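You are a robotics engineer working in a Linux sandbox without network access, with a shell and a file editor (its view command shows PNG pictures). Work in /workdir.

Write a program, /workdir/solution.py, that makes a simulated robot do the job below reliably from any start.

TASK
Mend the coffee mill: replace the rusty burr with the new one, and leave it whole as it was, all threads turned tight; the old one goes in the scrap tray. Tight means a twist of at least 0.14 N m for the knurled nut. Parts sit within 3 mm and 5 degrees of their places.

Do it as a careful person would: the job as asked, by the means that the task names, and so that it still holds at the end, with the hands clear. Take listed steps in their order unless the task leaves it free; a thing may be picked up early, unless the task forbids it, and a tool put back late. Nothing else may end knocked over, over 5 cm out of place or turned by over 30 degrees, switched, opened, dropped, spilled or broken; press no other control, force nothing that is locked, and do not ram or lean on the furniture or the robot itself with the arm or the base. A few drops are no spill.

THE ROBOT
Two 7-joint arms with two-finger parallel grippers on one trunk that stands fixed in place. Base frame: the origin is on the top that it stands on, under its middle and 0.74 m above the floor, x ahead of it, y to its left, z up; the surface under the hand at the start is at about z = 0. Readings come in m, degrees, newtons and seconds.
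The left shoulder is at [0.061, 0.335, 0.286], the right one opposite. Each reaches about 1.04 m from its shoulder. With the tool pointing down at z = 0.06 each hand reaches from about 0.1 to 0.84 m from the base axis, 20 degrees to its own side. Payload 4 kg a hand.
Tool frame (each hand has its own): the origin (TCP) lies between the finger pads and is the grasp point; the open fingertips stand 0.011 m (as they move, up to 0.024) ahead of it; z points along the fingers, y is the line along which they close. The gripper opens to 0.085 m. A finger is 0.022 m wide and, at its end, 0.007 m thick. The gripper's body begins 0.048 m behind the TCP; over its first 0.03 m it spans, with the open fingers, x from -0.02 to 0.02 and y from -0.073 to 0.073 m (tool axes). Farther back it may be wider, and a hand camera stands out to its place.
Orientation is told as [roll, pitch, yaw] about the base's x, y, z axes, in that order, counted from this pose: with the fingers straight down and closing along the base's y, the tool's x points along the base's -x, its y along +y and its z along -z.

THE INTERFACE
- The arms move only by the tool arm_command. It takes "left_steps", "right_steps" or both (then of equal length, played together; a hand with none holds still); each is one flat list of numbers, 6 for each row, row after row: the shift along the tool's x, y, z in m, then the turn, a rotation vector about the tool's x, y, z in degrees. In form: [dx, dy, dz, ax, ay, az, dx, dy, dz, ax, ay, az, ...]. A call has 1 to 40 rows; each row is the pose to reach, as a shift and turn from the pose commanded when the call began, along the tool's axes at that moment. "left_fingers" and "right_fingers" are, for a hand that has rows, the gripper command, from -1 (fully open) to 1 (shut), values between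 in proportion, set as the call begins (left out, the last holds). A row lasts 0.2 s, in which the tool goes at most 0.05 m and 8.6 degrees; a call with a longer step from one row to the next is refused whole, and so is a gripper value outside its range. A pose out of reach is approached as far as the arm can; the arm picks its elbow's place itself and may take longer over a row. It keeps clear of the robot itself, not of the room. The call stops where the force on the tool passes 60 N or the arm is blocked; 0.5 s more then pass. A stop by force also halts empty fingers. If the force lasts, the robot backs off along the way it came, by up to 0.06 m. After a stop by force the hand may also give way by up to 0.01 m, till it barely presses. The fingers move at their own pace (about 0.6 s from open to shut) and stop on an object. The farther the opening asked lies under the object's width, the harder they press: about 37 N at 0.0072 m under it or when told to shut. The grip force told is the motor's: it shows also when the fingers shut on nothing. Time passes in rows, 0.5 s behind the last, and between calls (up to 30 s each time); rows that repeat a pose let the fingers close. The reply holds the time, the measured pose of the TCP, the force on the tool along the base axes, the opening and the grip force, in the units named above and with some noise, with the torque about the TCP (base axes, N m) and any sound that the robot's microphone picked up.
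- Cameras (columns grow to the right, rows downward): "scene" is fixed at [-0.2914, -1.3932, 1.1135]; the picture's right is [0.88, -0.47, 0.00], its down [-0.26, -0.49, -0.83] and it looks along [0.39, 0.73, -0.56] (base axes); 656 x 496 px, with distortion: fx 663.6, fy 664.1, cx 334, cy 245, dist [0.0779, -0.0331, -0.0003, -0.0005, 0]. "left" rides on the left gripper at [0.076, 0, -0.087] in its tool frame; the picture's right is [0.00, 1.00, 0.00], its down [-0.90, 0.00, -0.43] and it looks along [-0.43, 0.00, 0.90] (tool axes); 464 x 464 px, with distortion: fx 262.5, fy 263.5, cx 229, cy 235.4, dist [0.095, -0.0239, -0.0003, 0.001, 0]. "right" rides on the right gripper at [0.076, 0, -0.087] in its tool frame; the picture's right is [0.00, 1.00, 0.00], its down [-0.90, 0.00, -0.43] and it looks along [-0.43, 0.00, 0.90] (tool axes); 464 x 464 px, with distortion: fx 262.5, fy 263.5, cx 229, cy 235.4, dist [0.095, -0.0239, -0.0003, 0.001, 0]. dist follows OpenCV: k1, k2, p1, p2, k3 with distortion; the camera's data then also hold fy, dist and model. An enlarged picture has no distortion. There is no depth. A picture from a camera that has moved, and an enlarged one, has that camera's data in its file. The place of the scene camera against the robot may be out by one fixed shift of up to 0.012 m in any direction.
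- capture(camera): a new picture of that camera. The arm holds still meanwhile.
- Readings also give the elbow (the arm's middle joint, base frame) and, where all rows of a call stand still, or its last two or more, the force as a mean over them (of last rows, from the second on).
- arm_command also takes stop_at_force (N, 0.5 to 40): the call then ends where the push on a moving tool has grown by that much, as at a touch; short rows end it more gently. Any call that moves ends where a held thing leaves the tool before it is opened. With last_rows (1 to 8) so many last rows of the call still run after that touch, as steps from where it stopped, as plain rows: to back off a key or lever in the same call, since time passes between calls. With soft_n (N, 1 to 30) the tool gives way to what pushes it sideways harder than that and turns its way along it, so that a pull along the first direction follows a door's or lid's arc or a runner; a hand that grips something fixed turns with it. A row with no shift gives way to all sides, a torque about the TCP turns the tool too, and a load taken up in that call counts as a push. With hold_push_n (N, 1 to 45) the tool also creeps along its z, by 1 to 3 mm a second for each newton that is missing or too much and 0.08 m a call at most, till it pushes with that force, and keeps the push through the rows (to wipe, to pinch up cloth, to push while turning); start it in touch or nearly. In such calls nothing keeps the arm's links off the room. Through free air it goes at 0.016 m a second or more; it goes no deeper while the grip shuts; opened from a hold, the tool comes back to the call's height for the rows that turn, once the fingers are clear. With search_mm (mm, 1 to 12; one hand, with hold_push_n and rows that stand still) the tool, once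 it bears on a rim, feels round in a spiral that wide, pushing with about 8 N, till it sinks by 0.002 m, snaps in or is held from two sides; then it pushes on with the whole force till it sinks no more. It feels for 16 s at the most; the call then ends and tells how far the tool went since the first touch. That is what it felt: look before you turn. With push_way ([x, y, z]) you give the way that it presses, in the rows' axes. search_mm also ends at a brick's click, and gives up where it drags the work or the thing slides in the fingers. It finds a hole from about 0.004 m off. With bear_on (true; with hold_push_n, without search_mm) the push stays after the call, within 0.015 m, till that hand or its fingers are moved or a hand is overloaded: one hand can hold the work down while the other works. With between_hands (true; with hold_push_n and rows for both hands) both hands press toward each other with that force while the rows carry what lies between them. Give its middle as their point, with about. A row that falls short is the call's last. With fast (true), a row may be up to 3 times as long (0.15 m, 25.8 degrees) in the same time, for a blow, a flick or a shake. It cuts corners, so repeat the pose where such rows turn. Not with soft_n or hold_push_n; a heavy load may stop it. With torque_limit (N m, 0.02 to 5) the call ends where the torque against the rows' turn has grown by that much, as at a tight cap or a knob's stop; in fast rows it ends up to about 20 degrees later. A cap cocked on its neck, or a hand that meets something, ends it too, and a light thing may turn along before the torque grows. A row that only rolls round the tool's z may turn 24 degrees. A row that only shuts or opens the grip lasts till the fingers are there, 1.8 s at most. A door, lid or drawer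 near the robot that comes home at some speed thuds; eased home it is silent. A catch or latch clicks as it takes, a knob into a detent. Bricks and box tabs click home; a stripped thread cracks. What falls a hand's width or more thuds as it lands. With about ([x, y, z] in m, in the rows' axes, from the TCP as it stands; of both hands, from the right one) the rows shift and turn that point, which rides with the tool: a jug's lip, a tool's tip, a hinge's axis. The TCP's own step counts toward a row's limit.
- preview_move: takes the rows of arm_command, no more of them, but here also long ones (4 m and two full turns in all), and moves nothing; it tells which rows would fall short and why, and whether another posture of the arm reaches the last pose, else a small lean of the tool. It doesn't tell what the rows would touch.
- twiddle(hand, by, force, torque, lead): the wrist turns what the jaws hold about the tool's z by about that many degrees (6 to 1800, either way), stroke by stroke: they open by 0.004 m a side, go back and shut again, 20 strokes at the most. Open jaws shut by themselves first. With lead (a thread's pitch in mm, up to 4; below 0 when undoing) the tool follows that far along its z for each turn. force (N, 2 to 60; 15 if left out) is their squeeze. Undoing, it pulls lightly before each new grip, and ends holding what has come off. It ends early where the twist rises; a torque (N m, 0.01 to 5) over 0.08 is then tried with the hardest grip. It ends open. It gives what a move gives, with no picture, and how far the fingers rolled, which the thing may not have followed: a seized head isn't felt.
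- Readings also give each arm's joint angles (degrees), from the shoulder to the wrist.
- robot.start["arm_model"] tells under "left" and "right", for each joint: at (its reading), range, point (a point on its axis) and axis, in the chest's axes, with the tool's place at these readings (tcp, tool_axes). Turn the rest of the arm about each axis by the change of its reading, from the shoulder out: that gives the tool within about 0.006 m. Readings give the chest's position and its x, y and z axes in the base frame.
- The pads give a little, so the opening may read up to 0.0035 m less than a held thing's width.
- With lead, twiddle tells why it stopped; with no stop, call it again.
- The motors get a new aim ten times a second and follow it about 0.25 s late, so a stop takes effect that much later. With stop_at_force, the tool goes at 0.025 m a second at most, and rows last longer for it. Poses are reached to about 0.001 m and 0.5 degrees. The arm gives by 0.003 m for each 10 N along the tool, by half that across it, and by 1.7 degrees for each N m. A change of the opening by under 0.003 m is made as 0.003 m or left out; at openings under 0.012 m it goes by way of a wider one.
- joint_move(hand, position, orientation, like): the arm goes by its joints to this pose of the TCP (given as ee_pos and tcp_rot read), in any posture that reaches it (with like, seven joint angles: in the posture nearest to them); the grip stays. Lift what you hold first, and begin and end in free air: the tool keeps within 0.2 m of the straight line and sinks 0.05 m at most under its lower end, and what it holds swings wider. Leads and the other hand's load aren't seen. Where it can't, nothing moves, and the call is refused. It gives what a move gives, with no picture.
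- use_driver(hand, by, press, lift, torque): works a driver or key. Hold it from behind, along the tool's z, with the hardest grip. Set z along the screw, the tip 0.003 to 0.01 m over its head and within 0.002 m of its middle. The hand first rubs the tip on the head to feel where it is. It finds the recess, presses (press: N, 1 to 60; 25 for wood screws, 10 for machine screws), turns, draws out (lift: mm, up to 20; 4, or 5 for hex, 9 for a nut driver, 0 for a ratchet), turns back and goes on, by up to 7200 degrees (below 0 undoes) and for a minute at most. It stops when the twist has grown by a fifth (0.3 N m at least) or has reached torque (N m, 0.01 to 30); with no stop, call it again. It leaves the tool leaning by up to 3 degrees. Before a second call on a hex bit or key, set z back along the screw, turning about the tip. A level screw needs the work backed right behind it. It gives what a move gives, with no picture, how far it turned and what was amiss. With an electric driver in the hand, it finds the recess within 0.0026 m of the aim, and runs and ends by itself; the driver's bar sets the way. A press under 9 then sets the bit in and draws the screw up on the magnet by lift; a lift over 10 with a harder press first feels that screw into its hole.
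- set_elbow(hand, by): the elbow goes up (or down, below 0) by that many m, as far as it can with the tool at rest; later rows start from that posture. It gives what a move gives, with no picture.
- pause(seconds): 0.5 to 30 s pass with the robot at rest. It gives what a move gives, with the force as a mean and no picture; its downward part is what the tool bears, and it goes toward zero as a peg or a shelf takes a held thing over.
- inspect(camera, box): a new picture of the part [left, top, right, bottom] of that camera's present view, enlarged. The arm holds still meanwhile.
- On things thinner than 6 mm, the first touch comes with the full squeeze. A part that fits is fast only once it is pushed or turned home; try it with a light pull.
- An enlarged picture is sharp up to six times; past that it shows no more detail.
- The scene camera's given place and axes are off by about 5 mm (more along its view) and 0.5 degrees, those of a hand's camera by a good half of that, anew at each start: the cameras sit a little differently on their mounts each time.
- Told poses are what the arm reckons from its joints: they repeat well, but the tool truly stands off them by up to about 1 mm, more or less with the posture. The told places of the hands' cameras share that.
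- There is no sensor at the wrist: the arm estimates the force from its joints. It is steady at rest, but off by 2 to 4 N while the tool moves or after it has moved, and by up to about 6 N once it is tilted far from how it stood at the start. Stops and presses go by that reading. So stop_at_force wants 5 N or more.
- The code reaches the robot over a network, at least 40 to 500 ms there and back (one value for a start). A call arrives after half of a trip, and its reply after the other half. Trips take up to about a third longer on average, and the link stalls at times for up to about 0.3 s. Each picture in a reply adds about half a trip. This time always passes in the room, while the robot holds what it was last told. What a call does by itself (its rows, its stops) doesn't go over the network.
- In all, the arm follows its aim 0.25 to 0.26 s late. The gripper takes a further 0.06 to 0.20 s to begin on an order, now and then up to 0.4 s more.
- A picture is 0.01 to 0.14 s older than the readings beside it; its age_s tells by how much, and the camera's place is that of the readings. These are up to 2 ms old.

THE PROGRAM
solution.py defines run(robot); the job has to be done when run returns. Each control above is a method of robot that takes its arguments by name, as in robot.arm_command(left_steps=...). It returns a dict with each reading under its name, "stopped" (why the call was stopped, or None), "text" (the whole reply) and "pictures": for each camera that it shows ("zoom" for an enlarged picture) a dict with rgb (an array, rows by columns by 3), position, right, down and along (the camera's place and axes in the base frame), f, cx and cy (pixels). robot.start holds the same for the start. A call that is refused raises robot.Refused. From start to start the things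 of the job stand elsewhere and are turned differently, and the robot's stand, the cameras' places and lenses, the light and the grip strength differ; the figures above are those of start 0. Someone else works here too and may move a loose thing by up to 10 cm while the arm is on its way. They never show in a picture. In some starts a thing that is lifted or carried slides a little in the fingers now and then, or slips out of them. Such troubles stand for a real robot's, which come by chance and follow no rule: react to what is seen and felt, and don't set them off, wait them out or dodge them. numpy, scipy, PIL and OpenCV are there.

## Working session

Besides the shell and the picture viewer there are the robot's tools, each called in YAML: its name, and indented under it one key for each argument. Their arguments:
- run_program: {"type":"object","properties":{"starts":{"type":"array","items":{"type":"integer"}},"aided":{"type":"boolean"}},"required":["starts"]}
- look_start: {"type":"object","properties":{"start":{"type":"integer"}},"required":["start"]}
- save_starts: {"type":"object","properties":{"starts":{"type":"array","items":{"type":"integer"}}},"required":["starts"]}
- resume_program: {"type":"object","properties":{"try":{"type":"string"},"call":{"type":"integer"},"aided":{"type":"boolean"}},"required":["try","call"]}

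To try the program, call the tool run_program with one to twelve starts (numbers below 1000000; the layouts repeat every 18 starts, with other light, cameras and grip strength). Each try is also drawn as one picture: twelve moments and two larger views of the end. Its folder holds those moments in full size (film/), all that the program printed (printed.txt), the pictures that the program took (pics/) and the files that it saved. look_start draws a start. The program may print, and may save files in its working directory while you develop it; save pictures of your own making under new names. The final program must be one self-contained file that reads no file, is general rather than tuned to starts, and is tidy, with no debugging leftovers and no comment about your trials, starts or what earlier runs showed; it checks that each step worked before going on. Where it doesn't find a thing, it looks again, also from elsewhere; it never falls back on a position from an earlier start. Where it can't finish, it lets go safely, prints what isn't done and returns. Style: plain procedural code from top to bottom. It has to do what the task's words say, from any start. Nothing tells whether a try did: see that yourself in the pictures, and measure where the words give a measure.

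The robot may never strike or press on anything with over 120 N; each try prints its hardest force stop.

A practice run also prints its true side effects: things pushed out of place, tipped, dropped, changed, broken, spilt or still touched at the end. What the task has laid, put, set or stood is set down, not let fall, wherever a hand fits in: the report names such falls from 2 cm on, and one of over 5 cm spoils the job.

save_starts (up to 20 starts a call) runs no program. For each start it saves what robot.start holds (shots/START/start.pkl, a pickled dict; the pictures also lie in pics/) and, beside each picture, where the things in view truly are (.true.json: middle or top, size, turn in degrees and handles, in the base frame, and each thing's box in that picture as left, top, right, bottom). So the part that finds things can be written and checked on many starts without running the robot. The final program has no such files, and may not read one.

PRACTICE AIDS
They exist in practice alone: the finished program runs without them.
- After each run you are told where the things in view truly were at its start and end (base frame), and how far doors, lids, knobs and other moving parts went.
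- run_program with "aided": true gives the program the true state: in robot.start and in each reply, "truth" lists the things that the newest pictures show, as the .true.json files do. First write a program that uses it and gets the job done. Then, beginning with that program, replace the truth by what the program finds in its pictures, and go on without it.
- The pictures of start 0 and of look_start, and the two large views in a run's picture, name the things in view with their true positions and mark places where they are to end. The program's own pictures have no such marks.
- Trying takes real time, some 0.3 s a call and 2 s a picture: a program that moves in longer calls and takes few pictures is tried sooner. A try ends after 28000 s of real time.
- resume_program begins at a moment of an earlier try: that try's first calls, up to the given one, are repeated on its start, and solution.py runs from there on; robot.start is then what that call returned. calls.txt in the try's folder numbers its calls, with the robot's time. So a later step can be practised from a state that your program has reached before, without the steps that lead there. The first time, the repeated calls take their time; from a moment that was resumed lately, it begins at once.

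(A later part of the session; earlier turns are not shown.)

View /workdir/my/ov0a.png

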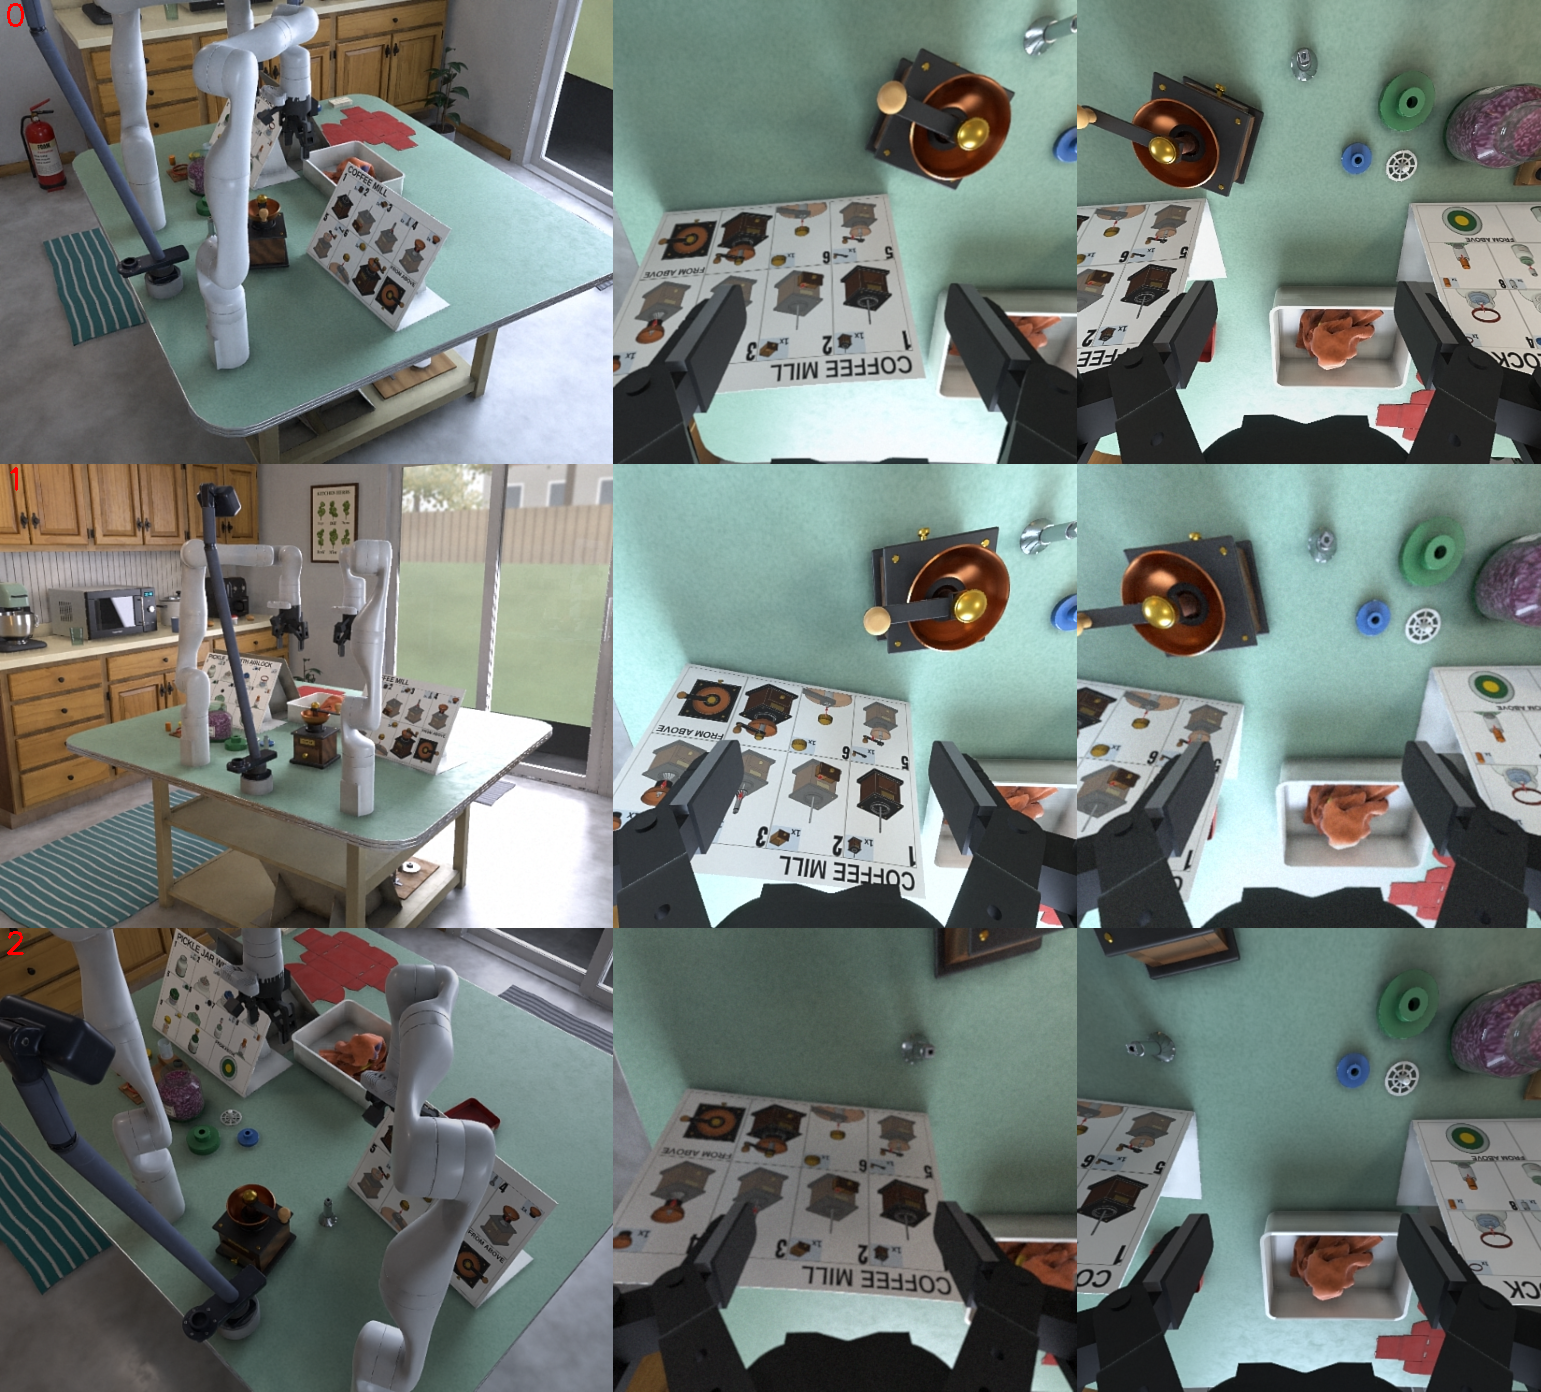

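View /workdir/my/ov0b.png

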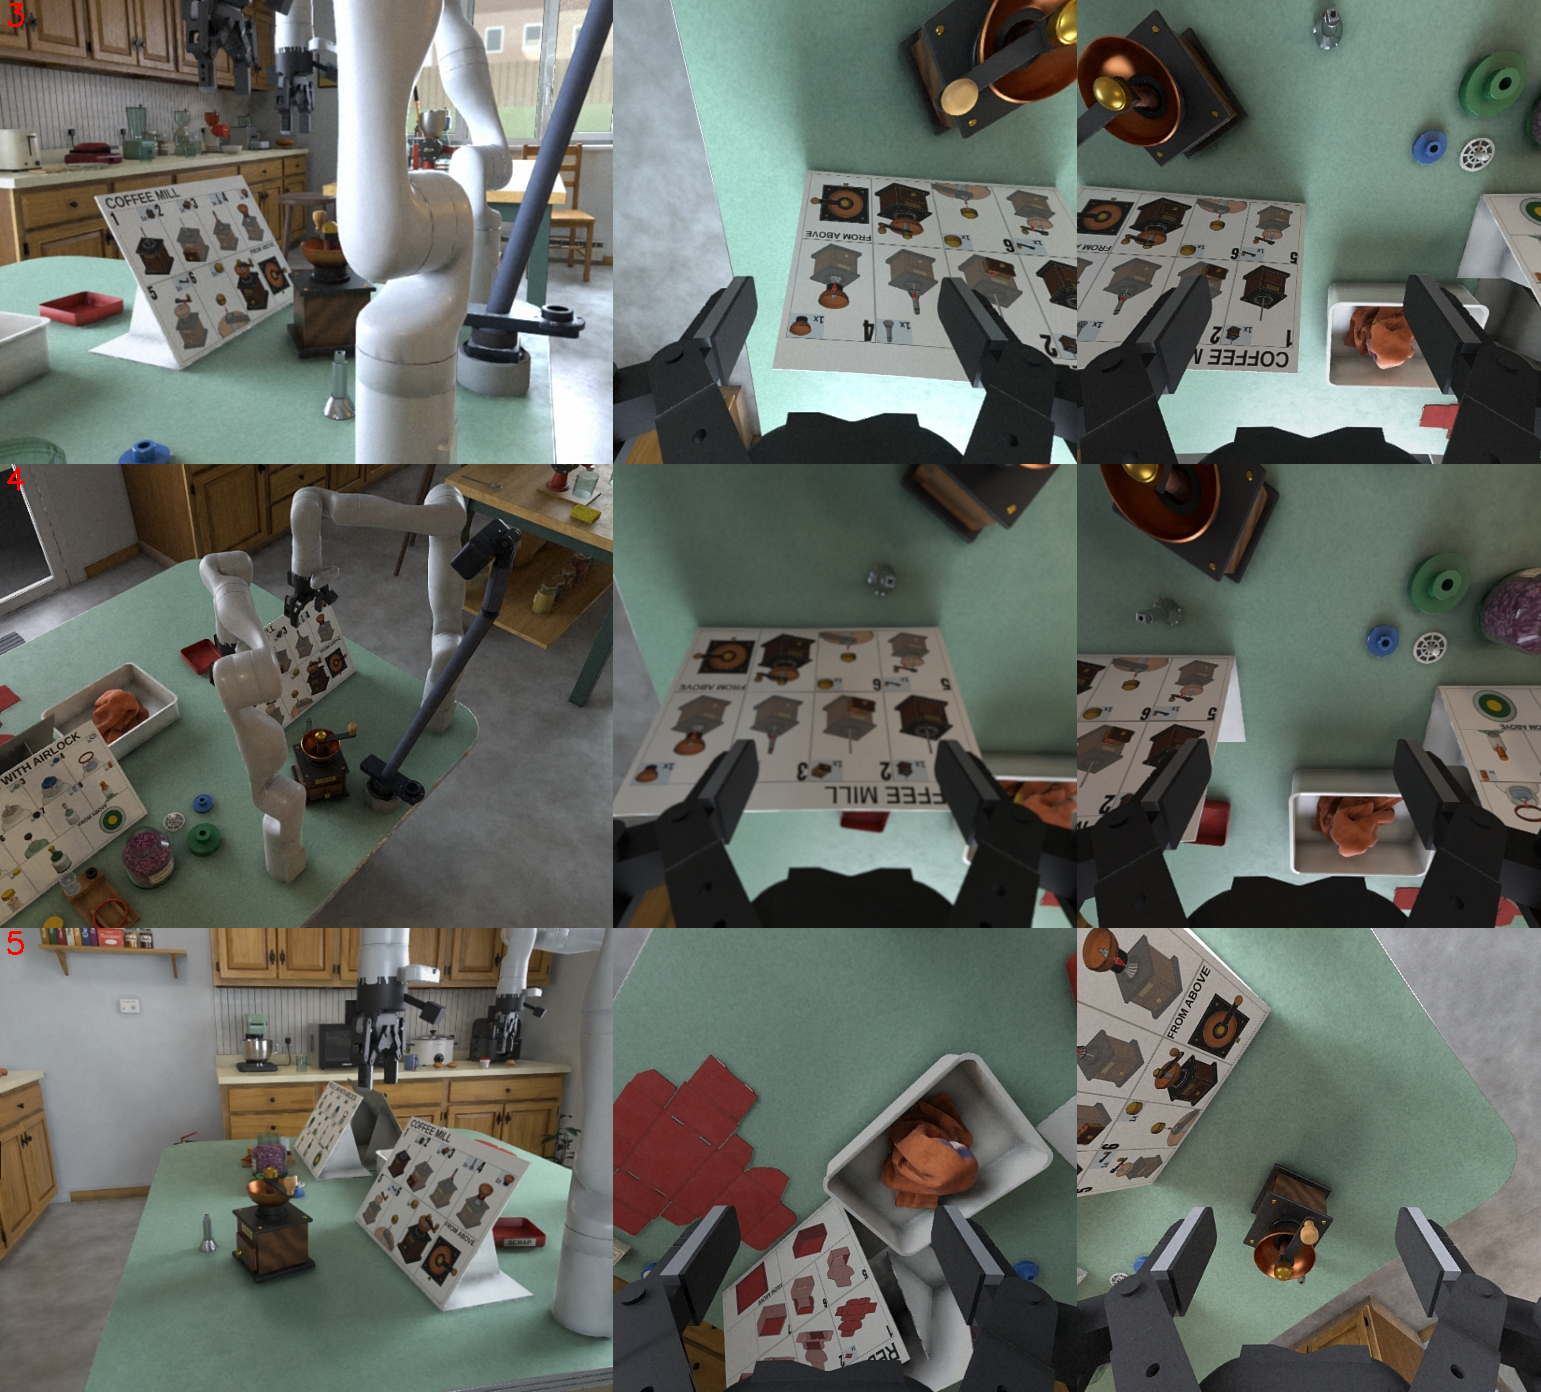

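```bash
cd /workdir; python3 -c "
import json,pickle
for s in range(6,18):
    T={}
    for c in ['scene','left','right']:
        for t in json.load(open(f'shots/{s}/pics/000_{c}.true.json'))['things']:
            T[t['name']]=t
    d=pickle.load(open(f'shots/{s}/start.pkl','rb'))
    print('==',s,d['left_ee_pos'],d['right_ee_pos'],d['left_tcp_rot'],d['pictures']['scene']['position'])
    for n,t in T.items():
        if n in ('grounds drawer','copper hopper','mill crank','knurled nut','rusty burr','press grid','screw lid','stoneware weight'): continue
        print('   ',n,t.get('centre',t.get('top')),t.get('yaw'), t.get('size') if n not in ('coffee mill','new burr','leaflet') else '')
" | head -230
```

```text
== 6 [0.3545, 0.1262, 0.4076] [0.3206, -0.1971, 0.4025] [0.0, 0.0, 0.0] [-0.3665  1.3724  0.9061]
    coffee mill [0.202, -0.056, 0.103] -93.0 
    new burr [0.196, 0.175, 0.041] 7.0 
    handmill scrap [0.79, -0.03, 0.004] -10.0 [0.119, 0.104]
    leaflet [0.566, -0.067, 0.133] -97.0 
== 7 [0.3888, 0.5365, 0.3912] [0.3761, 0.0083, 0.3982] [0.0, 0.0, 0.1] [ 1.948  -0.0175  1.0819]
    coffee mill [0.631, 0.507, 0.103] 107.0 
    new burr [0.842, 0.411, 0.041] 134.0 
    handmill scrap [0.269, 0.099, 0.004] -145.0 [0.119, 0.104]
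    leaflet [0.349, 0.402, 0.133] 134.0 
    scrap tray [0.269, 0.099, 0.014] -145.0 [0.125, 0.11, 0.028]
    orange t-shirt [0.547, -0.132, 0.036] None None
    enamel basin [0.552, -0.141, 0.04] -45.0 [0.31, 0.24, 0.08]
== 8 [0.3615, 0.1038, 0.36] [0.316, -0.2043, 0.4181] [0.0, 0.0, 0.0] [-0.514   0.5159  1.091 ]
    coffee mill [0.183, -0.076, 0.103] -143.0 
    new burr [0.067, 0.101, 0.041] 81.0 
    handmill scrap [0.74, -0.08, 0.004] -10.0 [0.119, 0.104]
    leaflet [0.42, -0.152, 0.133] -82.0 
== 9 [0.3648, 0.0925, 0.371] [0.339, -0.1627, 0.4326] [0.0, 0.0, 0.0] [-0.0938 -0.0276  0.7934]
    coffee mill [0.231, -0.046, 0.103] -133.0 
    new burr [0.128, 0.125, 0.041] -48.0 
    leaflet [0.508, -0.171, 0.133] -89.0 
== 10 [0.4531, 0.0782, 0.3362] [0.394, -0.2367, 0.3877] [0.0, 0.0, 0.1] [-0.7484  1.464   1.2983]
    coffee mill [0.243, -0.079, 0.103] -32.0 
    handmill scrap [0.79, -0.13, 0.004] -10.0 [0.119, 0.104]
    leaflet [0.579, -0.168, 0.133] -95.0 
== 11 [0.4027, 0.4705, 0.3807] [0.3758, 0.0098, 0.3356] [0.0, -0.1, 0.0] [1.2904 0.3515 0.7322]
    coffee mill [0.643, 0.433, 0.103] 144.0 
    new burr [0.812, 0.235, 0.041] -164.0 
    handmill scrap [0.233, 0.064, 0.004] -145.0 [0.119, 0.104]
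    leaflet [0.32, 0.353, 0.133] 140.0 
    scrap tray [0.233, 0.064, 0.014] -145.0 [0.125, 0.11, 0.028]
    orange t-shirt [0.512, -0.168, 0.036] None None
    enamel basin [0.516, -0.177, 0.04] -45.0 [0.31, 0.24, 0.08]
== 12 [0.4573, -0.0468, 0.3757] [0.3497, -0.4158, 0.437] [0.0, 0.0, 0.0] [ 1.3951 -0.0607  1.0602]
    coffee mill [0.503, -0.3, 0.103] 94.0 
    new burr [0.173, -0.227, 0.041] 99.0 
    handmill scrap [0.028, 0.156, 0.004] 125.0 [0.119, 0.104]
    leaflet [0.361, 0.021, 0.133] 42.0 
== 13 [0.3649, 0.0917, 0.4284] [0.3684, -0.2753, 0.3676] [0.0, 0.0, 0.0] [-0.1608  0.4144  0.7011]
    coffee mill [0.228, -0.067, 0.103] -92.0 
    new burr [0.281, 0.076, 0.041] 91.0 
    handmill scrap [0.79, -0.13, 0.004] -10.0 [0.119, 0.104]
    leaflet [0.47, -0.254, 0.133] -82.0 
== 14 [0.4169, 0.4028, 0.4101] [0.376, -0.0013, 0.3359] [0.0, 0.0, 0.0] [-0.7073  0.8803  1.2556]
    coffee mill [0.428, 0.258, 0.103] -141.0 
    new burr [0.623, 0.195, 0.041] -164.0 
    leaflet [0.304, -0.142, 0.133] 179.0 
== 15 [0.3324, 0.1767, 0.4257] [0.3594, -0.1103, 0.3671] [0.0, 0.0, 0.1] [-0.6266  0.9266  1.2082]
    coffee mill [0.167, -0.009, 0.103] -126.0 
    new burr [0.324, 0.115, 0.041] -56.0 
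    handmill scrap [0.79, -0.03, 0.004] -10.0 [0.119, 0.104]
    leaflet [0.44, -0.211, 0.133] -88.0 
== 16 [0.3729, -0.0511, 0.4487] [0.3397, -0.4809, 0.4306] [0.0, -0.1, -0.1] [-0.2502  0.0884  0.8912]
    coffee mill [0.136, -0.145, 0.103] -56.0 
    new burr [0.325, -0.099, 0.041] -65.0 
    leaflet [0.537, -0.294, 0.133] -76.0 
== 17 [0.3438, 0.1526, 0.4099] [0.3608, -0.1034, 0.3848] [0.1, 0.0, 0.1] [-0.4089 -1.1463  1.2993]
    coffee mill [0.2, 0.031, 0.103] -106.0 
    new burr [0.361, 0.103, 0.041] -166.0 
    handmill scrap [0.79, -0.03, 0.004] -10.0 [0.119, 0.104]
    leaflet [0.499, -0.175, 0.133] -90.0 
```

View /workdir/my/ov1a.png

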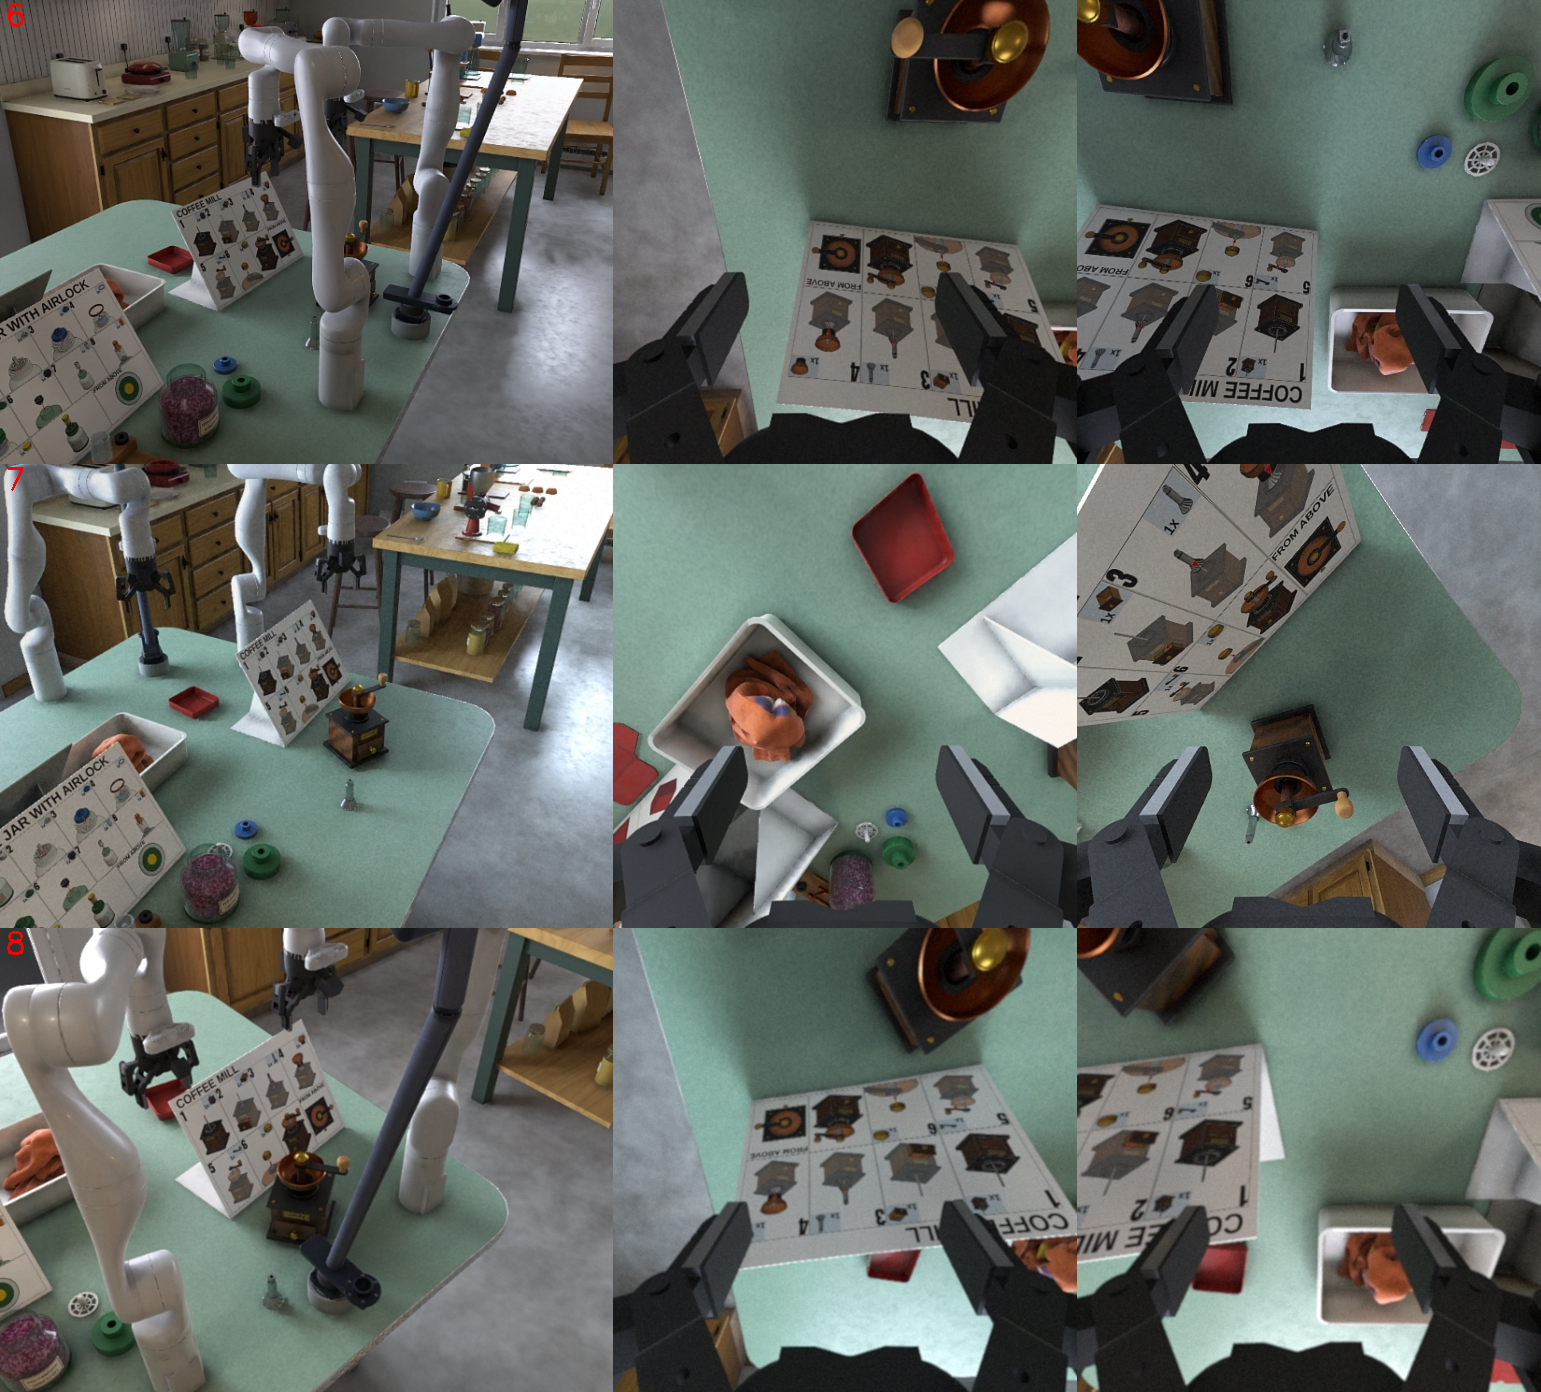

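View /workdir/my/ov1b.png

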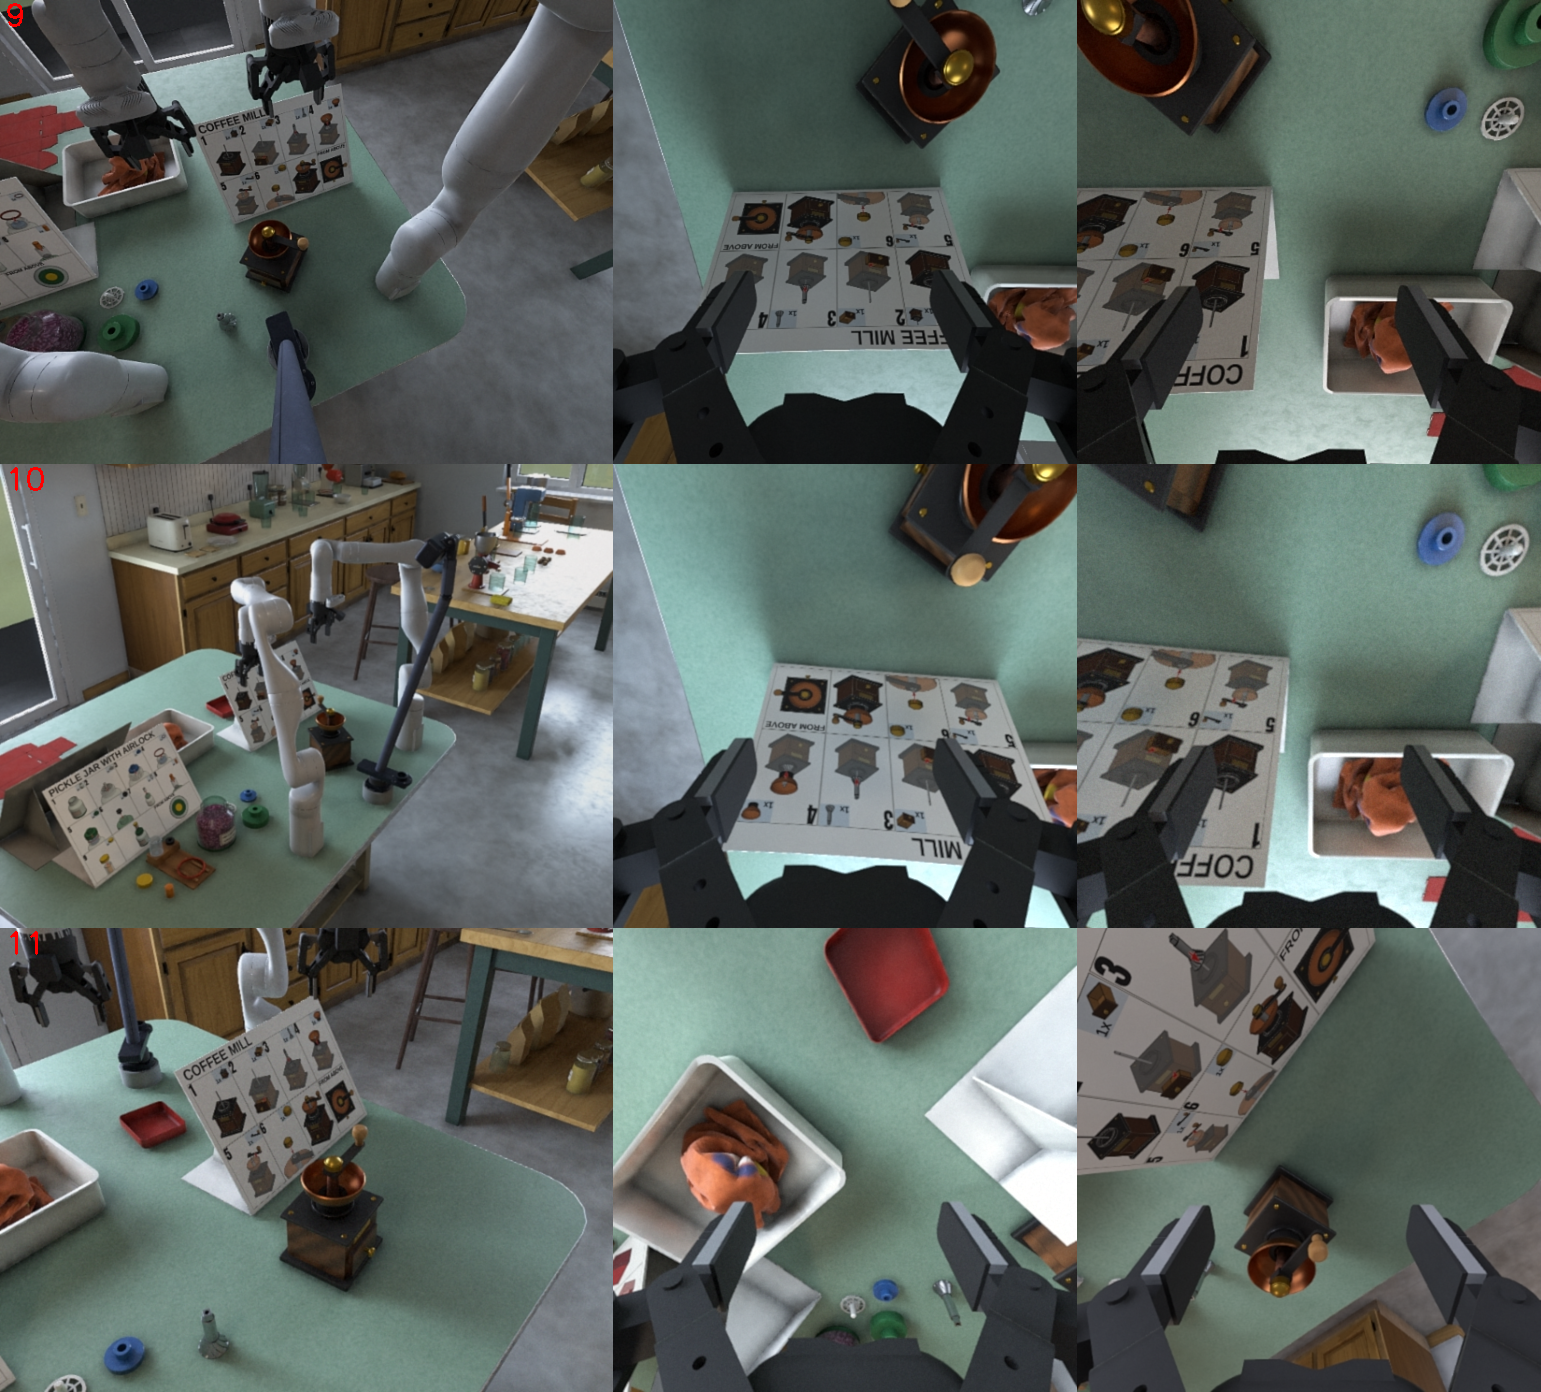

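View /workdir/my/ov2a.png

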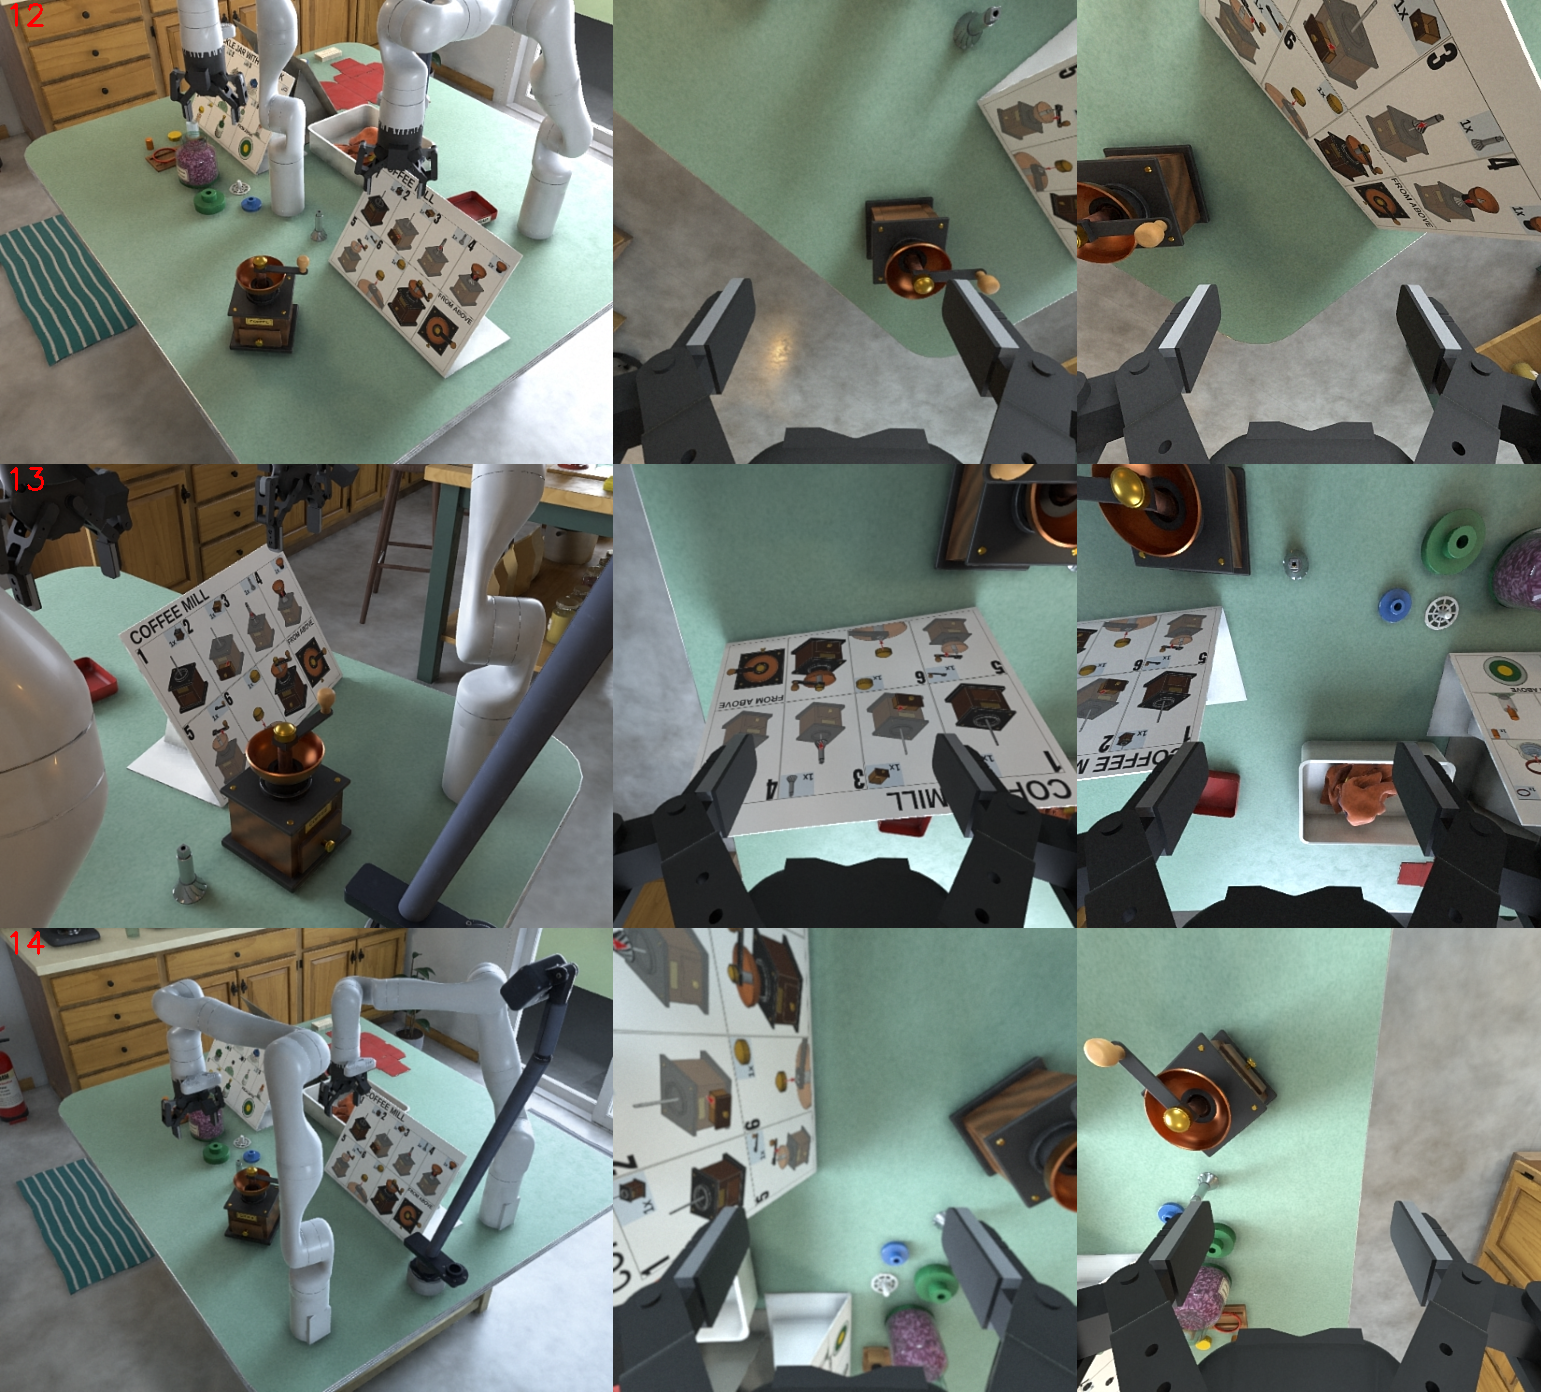

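View /workdir/my/ov2b.png

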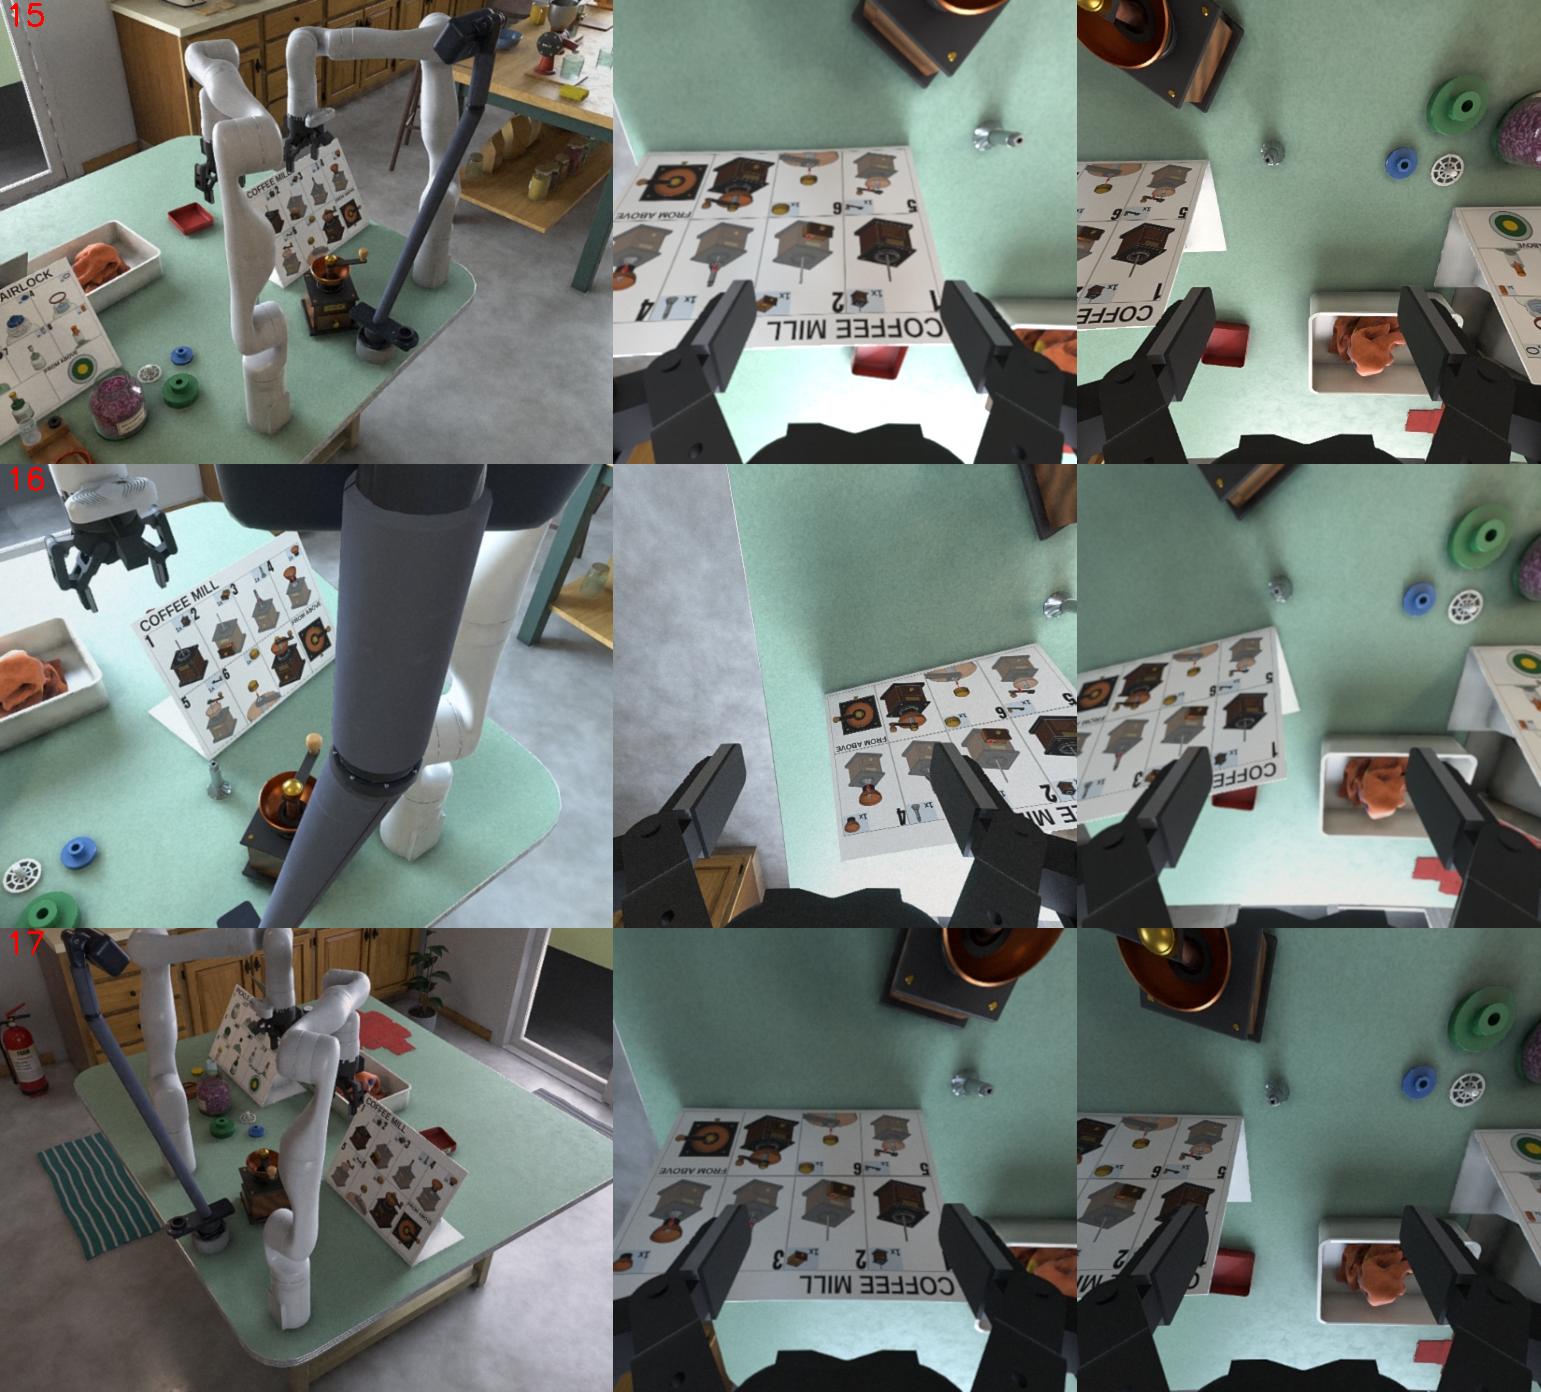

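```bash
cd /workdir; cat > lib_dev.py <<'EOF'
import numpy as np, cv2, pickle
from scipy.spatial.transform import Rotation as Rot
R0=np.diag([-1.,1,-1])
S={}
def rot_of(rpy): return Rot.from_euler('xyz',rpy,degrees=True).as_matrix()@R0
def rpy_of(R): return Rot.from_matrix(R@R0).as_euler('xyz',degrees=True)
def note(r):
    S['r']=r
    return r
def pose(h):
    r=S['r']; return np.array(r[h+'_ee_pos']),rot_of(r[h+'_tcp_rot'])
def rows_to(h,p,R,step=0.04,turn=8.0):
    p0,Ra=pose(h)
    d=Ra.T@(np.array(p)-p0); w=np.degrees(Rot.from_matrix(Ra.T@R).as_rotvec())
    n=int(max(1,np.ceil(np.linalg.norm(d)/step),np.ceil(np.linalg.norm(w)/turn)))
    return [float(v) for i in range(1,n+1) for v in list(d*i/n)+list(w*i/n)]
def go(h,p,R,step=0.04,turn=8.0,hold=0,**k):
    rows=rows_to(h,p,R,step,turn)
    rows+=rows[-6:]*hold
    if 'fingers' in k: k[h+'_fingers']=k.pop('fingers')
    r=note(S['robot'].arm_command(**{h+'_steps':rows},**k))
    return r
def show(h,tag=''):
    r=S['r']
    print(tag,h,'t',r['t'],'pos',r[h+'_ee_pos'],'rot',r[h+'_tcp_rot'],'F',r[h+'_contact_force'],'T',r[h+'_wrist_torque'],'open',r[h+'_opening'],r[h+'_finger_force'],'J',r[h+'_joint angles'],'stop',r['stopped'])
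def truth(r=None):
    r=r or S['r']
    return {t['name']:t for t in r.get('truth',[])}
def look_R(cam,target,right_hint):
    a=np.array(target,float)-cam; a/=np.linalg.norm(a)
    y=np.array(right_hint,float); y-=a*(y@a); y/=np.linalg.norm(y)
    dn=np.cross(a,y)
    C=np.array([[0,1,0],[-0.903,0,-0.429],[-0.429,0,0.903]]).T
    W=np.array([y,dn,a]).T
    R=W@np.linalg.inv(C); u,_,v=np.linalg.svd(R); R=u@v
    return np.array(cam)-R@np.array([0.076,0,-0.087]),R
EOF
cat > body.py <<'EOF'
def run(robot):
    S['robot']=robot; note(robot.start)
    print(robot.start['truth'])
    r=robot.inspect(camera='right',box=[0,190,160,300]); print(r['text']); print({k:v for k,v in r['pictures']['zoom'].items() if k!='rgb'})
    p,R=look_R(np.array([0.28,-0.24,0.40]),[0.5,-0.24,0.17],[0,1,0])
    r=go('right',p,R); print(r['text'], r['pictures'].keys())
    p,R=look_R(np.array([0.25,-0.24,0.36]),[0.56,-0.24,0.2],[0,1,0])
    print(p,rpy_of(R))
    r=robot.capture(camera='right')
    robot.inspect(camera='right',box=[0,0,232,232])
    robot.inspect(camera='right',box=[232,0,464,232])
    robot.inspect(camera='right',box=[0,150,232,382])
    robot.inspect(camera='right',box=[232,150,464,382])
    go('right',[0.3,-0.3,0.45],R0)
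    go('left',[0.306,-0.002,0.30],R0); show('left')
    robot.capture(camera='left')
    robot.inspect(camera='left',box=[130,130,330,330])
    go('left',[0.2,0.155,0.30],R0); show('left')
    go('left',[0.2,0.155,0.13],R0); show('left')
    robot.capture(camera='left')
    robot.inspect(camera='left',box=[150,130,310,290])
    p,R=look_R(np.array([0.306,0.2,0.27]),[0.306,-0.002,0.16],[1,0,0])
    go('left',[0.25,0.2,0.33],R0); show('left')
    print(p,rpy_of(R))
EOF
cat lib_dev.py body.py > solution.py
```

```text
(no output)
```

run_program:
  starts: [0]
  aided: true

```text
start 0: the program ran to its end; ended at 13 s after 16 calls; force stops 0; side effects: none; picture: runs/002_start0/film.png
truly, at the start (base frame, m): coffee mill middle [0.306, -0.002, 0.103], turned -112.0 degrees; grounds drawer middle [0.289, 0.004, 0.044], turned -112.0 degrees; new burr middle [0.2, 0.155, 0.041], turned -74.0 degrees; copper hopper middle [0.306, -0.002, 0.144], turned -112.0 degrees; mill crank middle [0.29, -0.043, 0.201], turned -112.0 degrees; knurled nut middle [0.306, -0.002, 0.205], turned -112.0 degrees; rusty burr middle [0.306, -0.002, 0.154], turned -112.0 degrees; leaflet middle [0.537, -0.244, 0.133], turned -85.0 degrees; stoneware weight middle [0.345, 0.253, 0.013], turned -90.0 degrees; screw lid middle [0.255, 0.325, 0.022], turned -90.0 degrees
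truly, at the end (base frame, m): coffee mill middle [0.306, -0.002, 0.103], turned -112.0 degrees; grounds drawer middle [0.289, 0.004, 0.044], turned -112.0 degrees; new burr middle [0.2, 0.155, 0.041], turned -74.0 degrees; copper hopper middle [0.306, -0.002, 0.144], turned -112.0 degrees; mill crank middle [0.29, -0.043, 0.201], turned -112.0 degrees; knurled nut middle [0.306, -0.002, 0.205], turned -112.0 degrees; rusty burr middle [0.306, -0.002, 0.154], turned -112.0 degrees; screw lid middle [0.255, 0.325, 0.022], turned -90.0 degrees; stoneware weight middle [0.345, 0.253, 0.013], turned -90.0 degrees; press grid middle [0.36, 0.34, 0.016], turned -90.0 degrees; jar of red cabbage middle [0.295, 0.46, 0.07], turned -90.0 degrees; leaflet middle [0.537, -0.244, 0.133], turned -85.0 degrees
ame': 'rusty burr', 'centre': [0.306, -0.002, 0.154], 'size': [0.044, 0.044, 0.082], 'yaw': -112.0, 'tilt': 0, 'foot_top_z': [0.113, 0.195]}, {'name': 'leaflet', 'centre': [0.537, -0.244, 0.133], 'size': [0.42, 0.193, 0.265], 'yaw': -85.0, 'tilt': 0, 'foot_top_z': [0.0, 0.265]}, {'name': 'stoneware weight', 'centre': [0.345, 0.253, 0.013], 'size': [0.056, 0.056, 0.025], 'yaw': -90.0, 'tilt': 0, 'foot_top_z': [0.0, 0.025]}, {'name': 'screw lid', 'centre': [0.255, 0.325, 0.022], 'size': [0.086, 0.086, 0.044], 'yaw': -90.0, 'tilt': 0, 'foot_top_z': [0.0, 0.044]}]
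3.10 times; it has an f, cx and cy of its own
{'position': array([ 0.2788, -0.1275,  0.4907]), 'right': array([-8.0e-04,  1.0e+00,  1.8e-03]), 'down': array([ 9.031e-01, -1.000e-04,  4.294e-01]), 'along': array([ 0.4294,  0.0018, -0.9031]), 'f': 814.8, 'cx': 675.9, 'cy': 202.7, 'age_s': 0.052}
t: 1.6
left_ee_pos: [0.342, 0.1583, 0.4295]
left_tcp_rot: [-0.1, 0.1, 0.1]
left_contact_force: [0.0, -0.1, -0.1]
left_wrist_torque: [0.0, -0.04, 0.0]
left_opening: 0.0852
left_finger_force: 0.1
left_joint angles: [12.2, 3.2, -20.2, 81.0, 1.0, 96.1, 147.6]
left_elbow: [0.0819, 0.331, 0.706]
right_ee_pos: [0.3789, -0.2406, 0.3412]
right_tcp_rot: [0.2, -18.2, 0.1]
right_contact_force: [0.5, 0.2, -0.5]
right_wrist_torque: [-0.01, -0.01, -0.22]
right_opening: 0.0852
right_finger_force: 0.1
right_joint angles: [2.2, -9.4, -15.6, 111.0, 3.2, 60.6, 161.1]
right_elbow: [-0.01, -0.338, 0.7009]
right joints allow a turn about the tool's z of: [360.0, -20.0]
chest position: [0.0, 0.0002, 0.2856]
chest axes: [[1.0, 0.0, 0.0], [0.0, 1.0, 0.0], [0.0, 0.0, 1.0]] dict_keys([])
[ 0.36317246 -0.24        0.33682686] [  0.         -37.28882706   0.        ]
 left t 6.7 pos [0.3069, -0.0012, 0.3012] rot [0.0, 0.1, 0.2] F [1.3, 0.3, 1.4] T [-0.16, 0.18, -0.01] open 0.0852 0.0 J [31.6, 17.6, -29.1, 89.1, 8.6, 75.7, 118.1] stop None
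 left t 9.4 pos [0.2002, 0.1539, 0.2993] rot [-0.1, 0.0, 0.1] F [0.2, -0.3, -0.5] T [-0.05, -0.07, 0.1] open 0.0852 0.1 J [20.4, -11.1, -24.2, 116.6, -4.8, 73.5, 137.1] stop None
 left t 11.1 pos [0.2007, 0.1549, 0.1293] rot [0.1, 0.0, -0.3] F [0.1, -0.7, 0.6] T [-0.02, 0.03, 0.09] open 0.0852 0.0 J [25.5, 9.3, -28.5, 138.9, 8.2, 33.2, 119.8] stop None
 left t 13.3 pos [0.2492, 0.2004, 0.3299] rot [-0.3, -0.2, -0.3] F [0.2, 1.3, -0.8] T [-0.32, 0.06, -0.07] open 0.0852 0.0 J [13.0, -11.3, -16.2, 111.5, -3.3, 79.0, 152.0] stop None
[0.306      0.08736945 0.244322  ] [  0.         -36.01770073 -90.        ]
```

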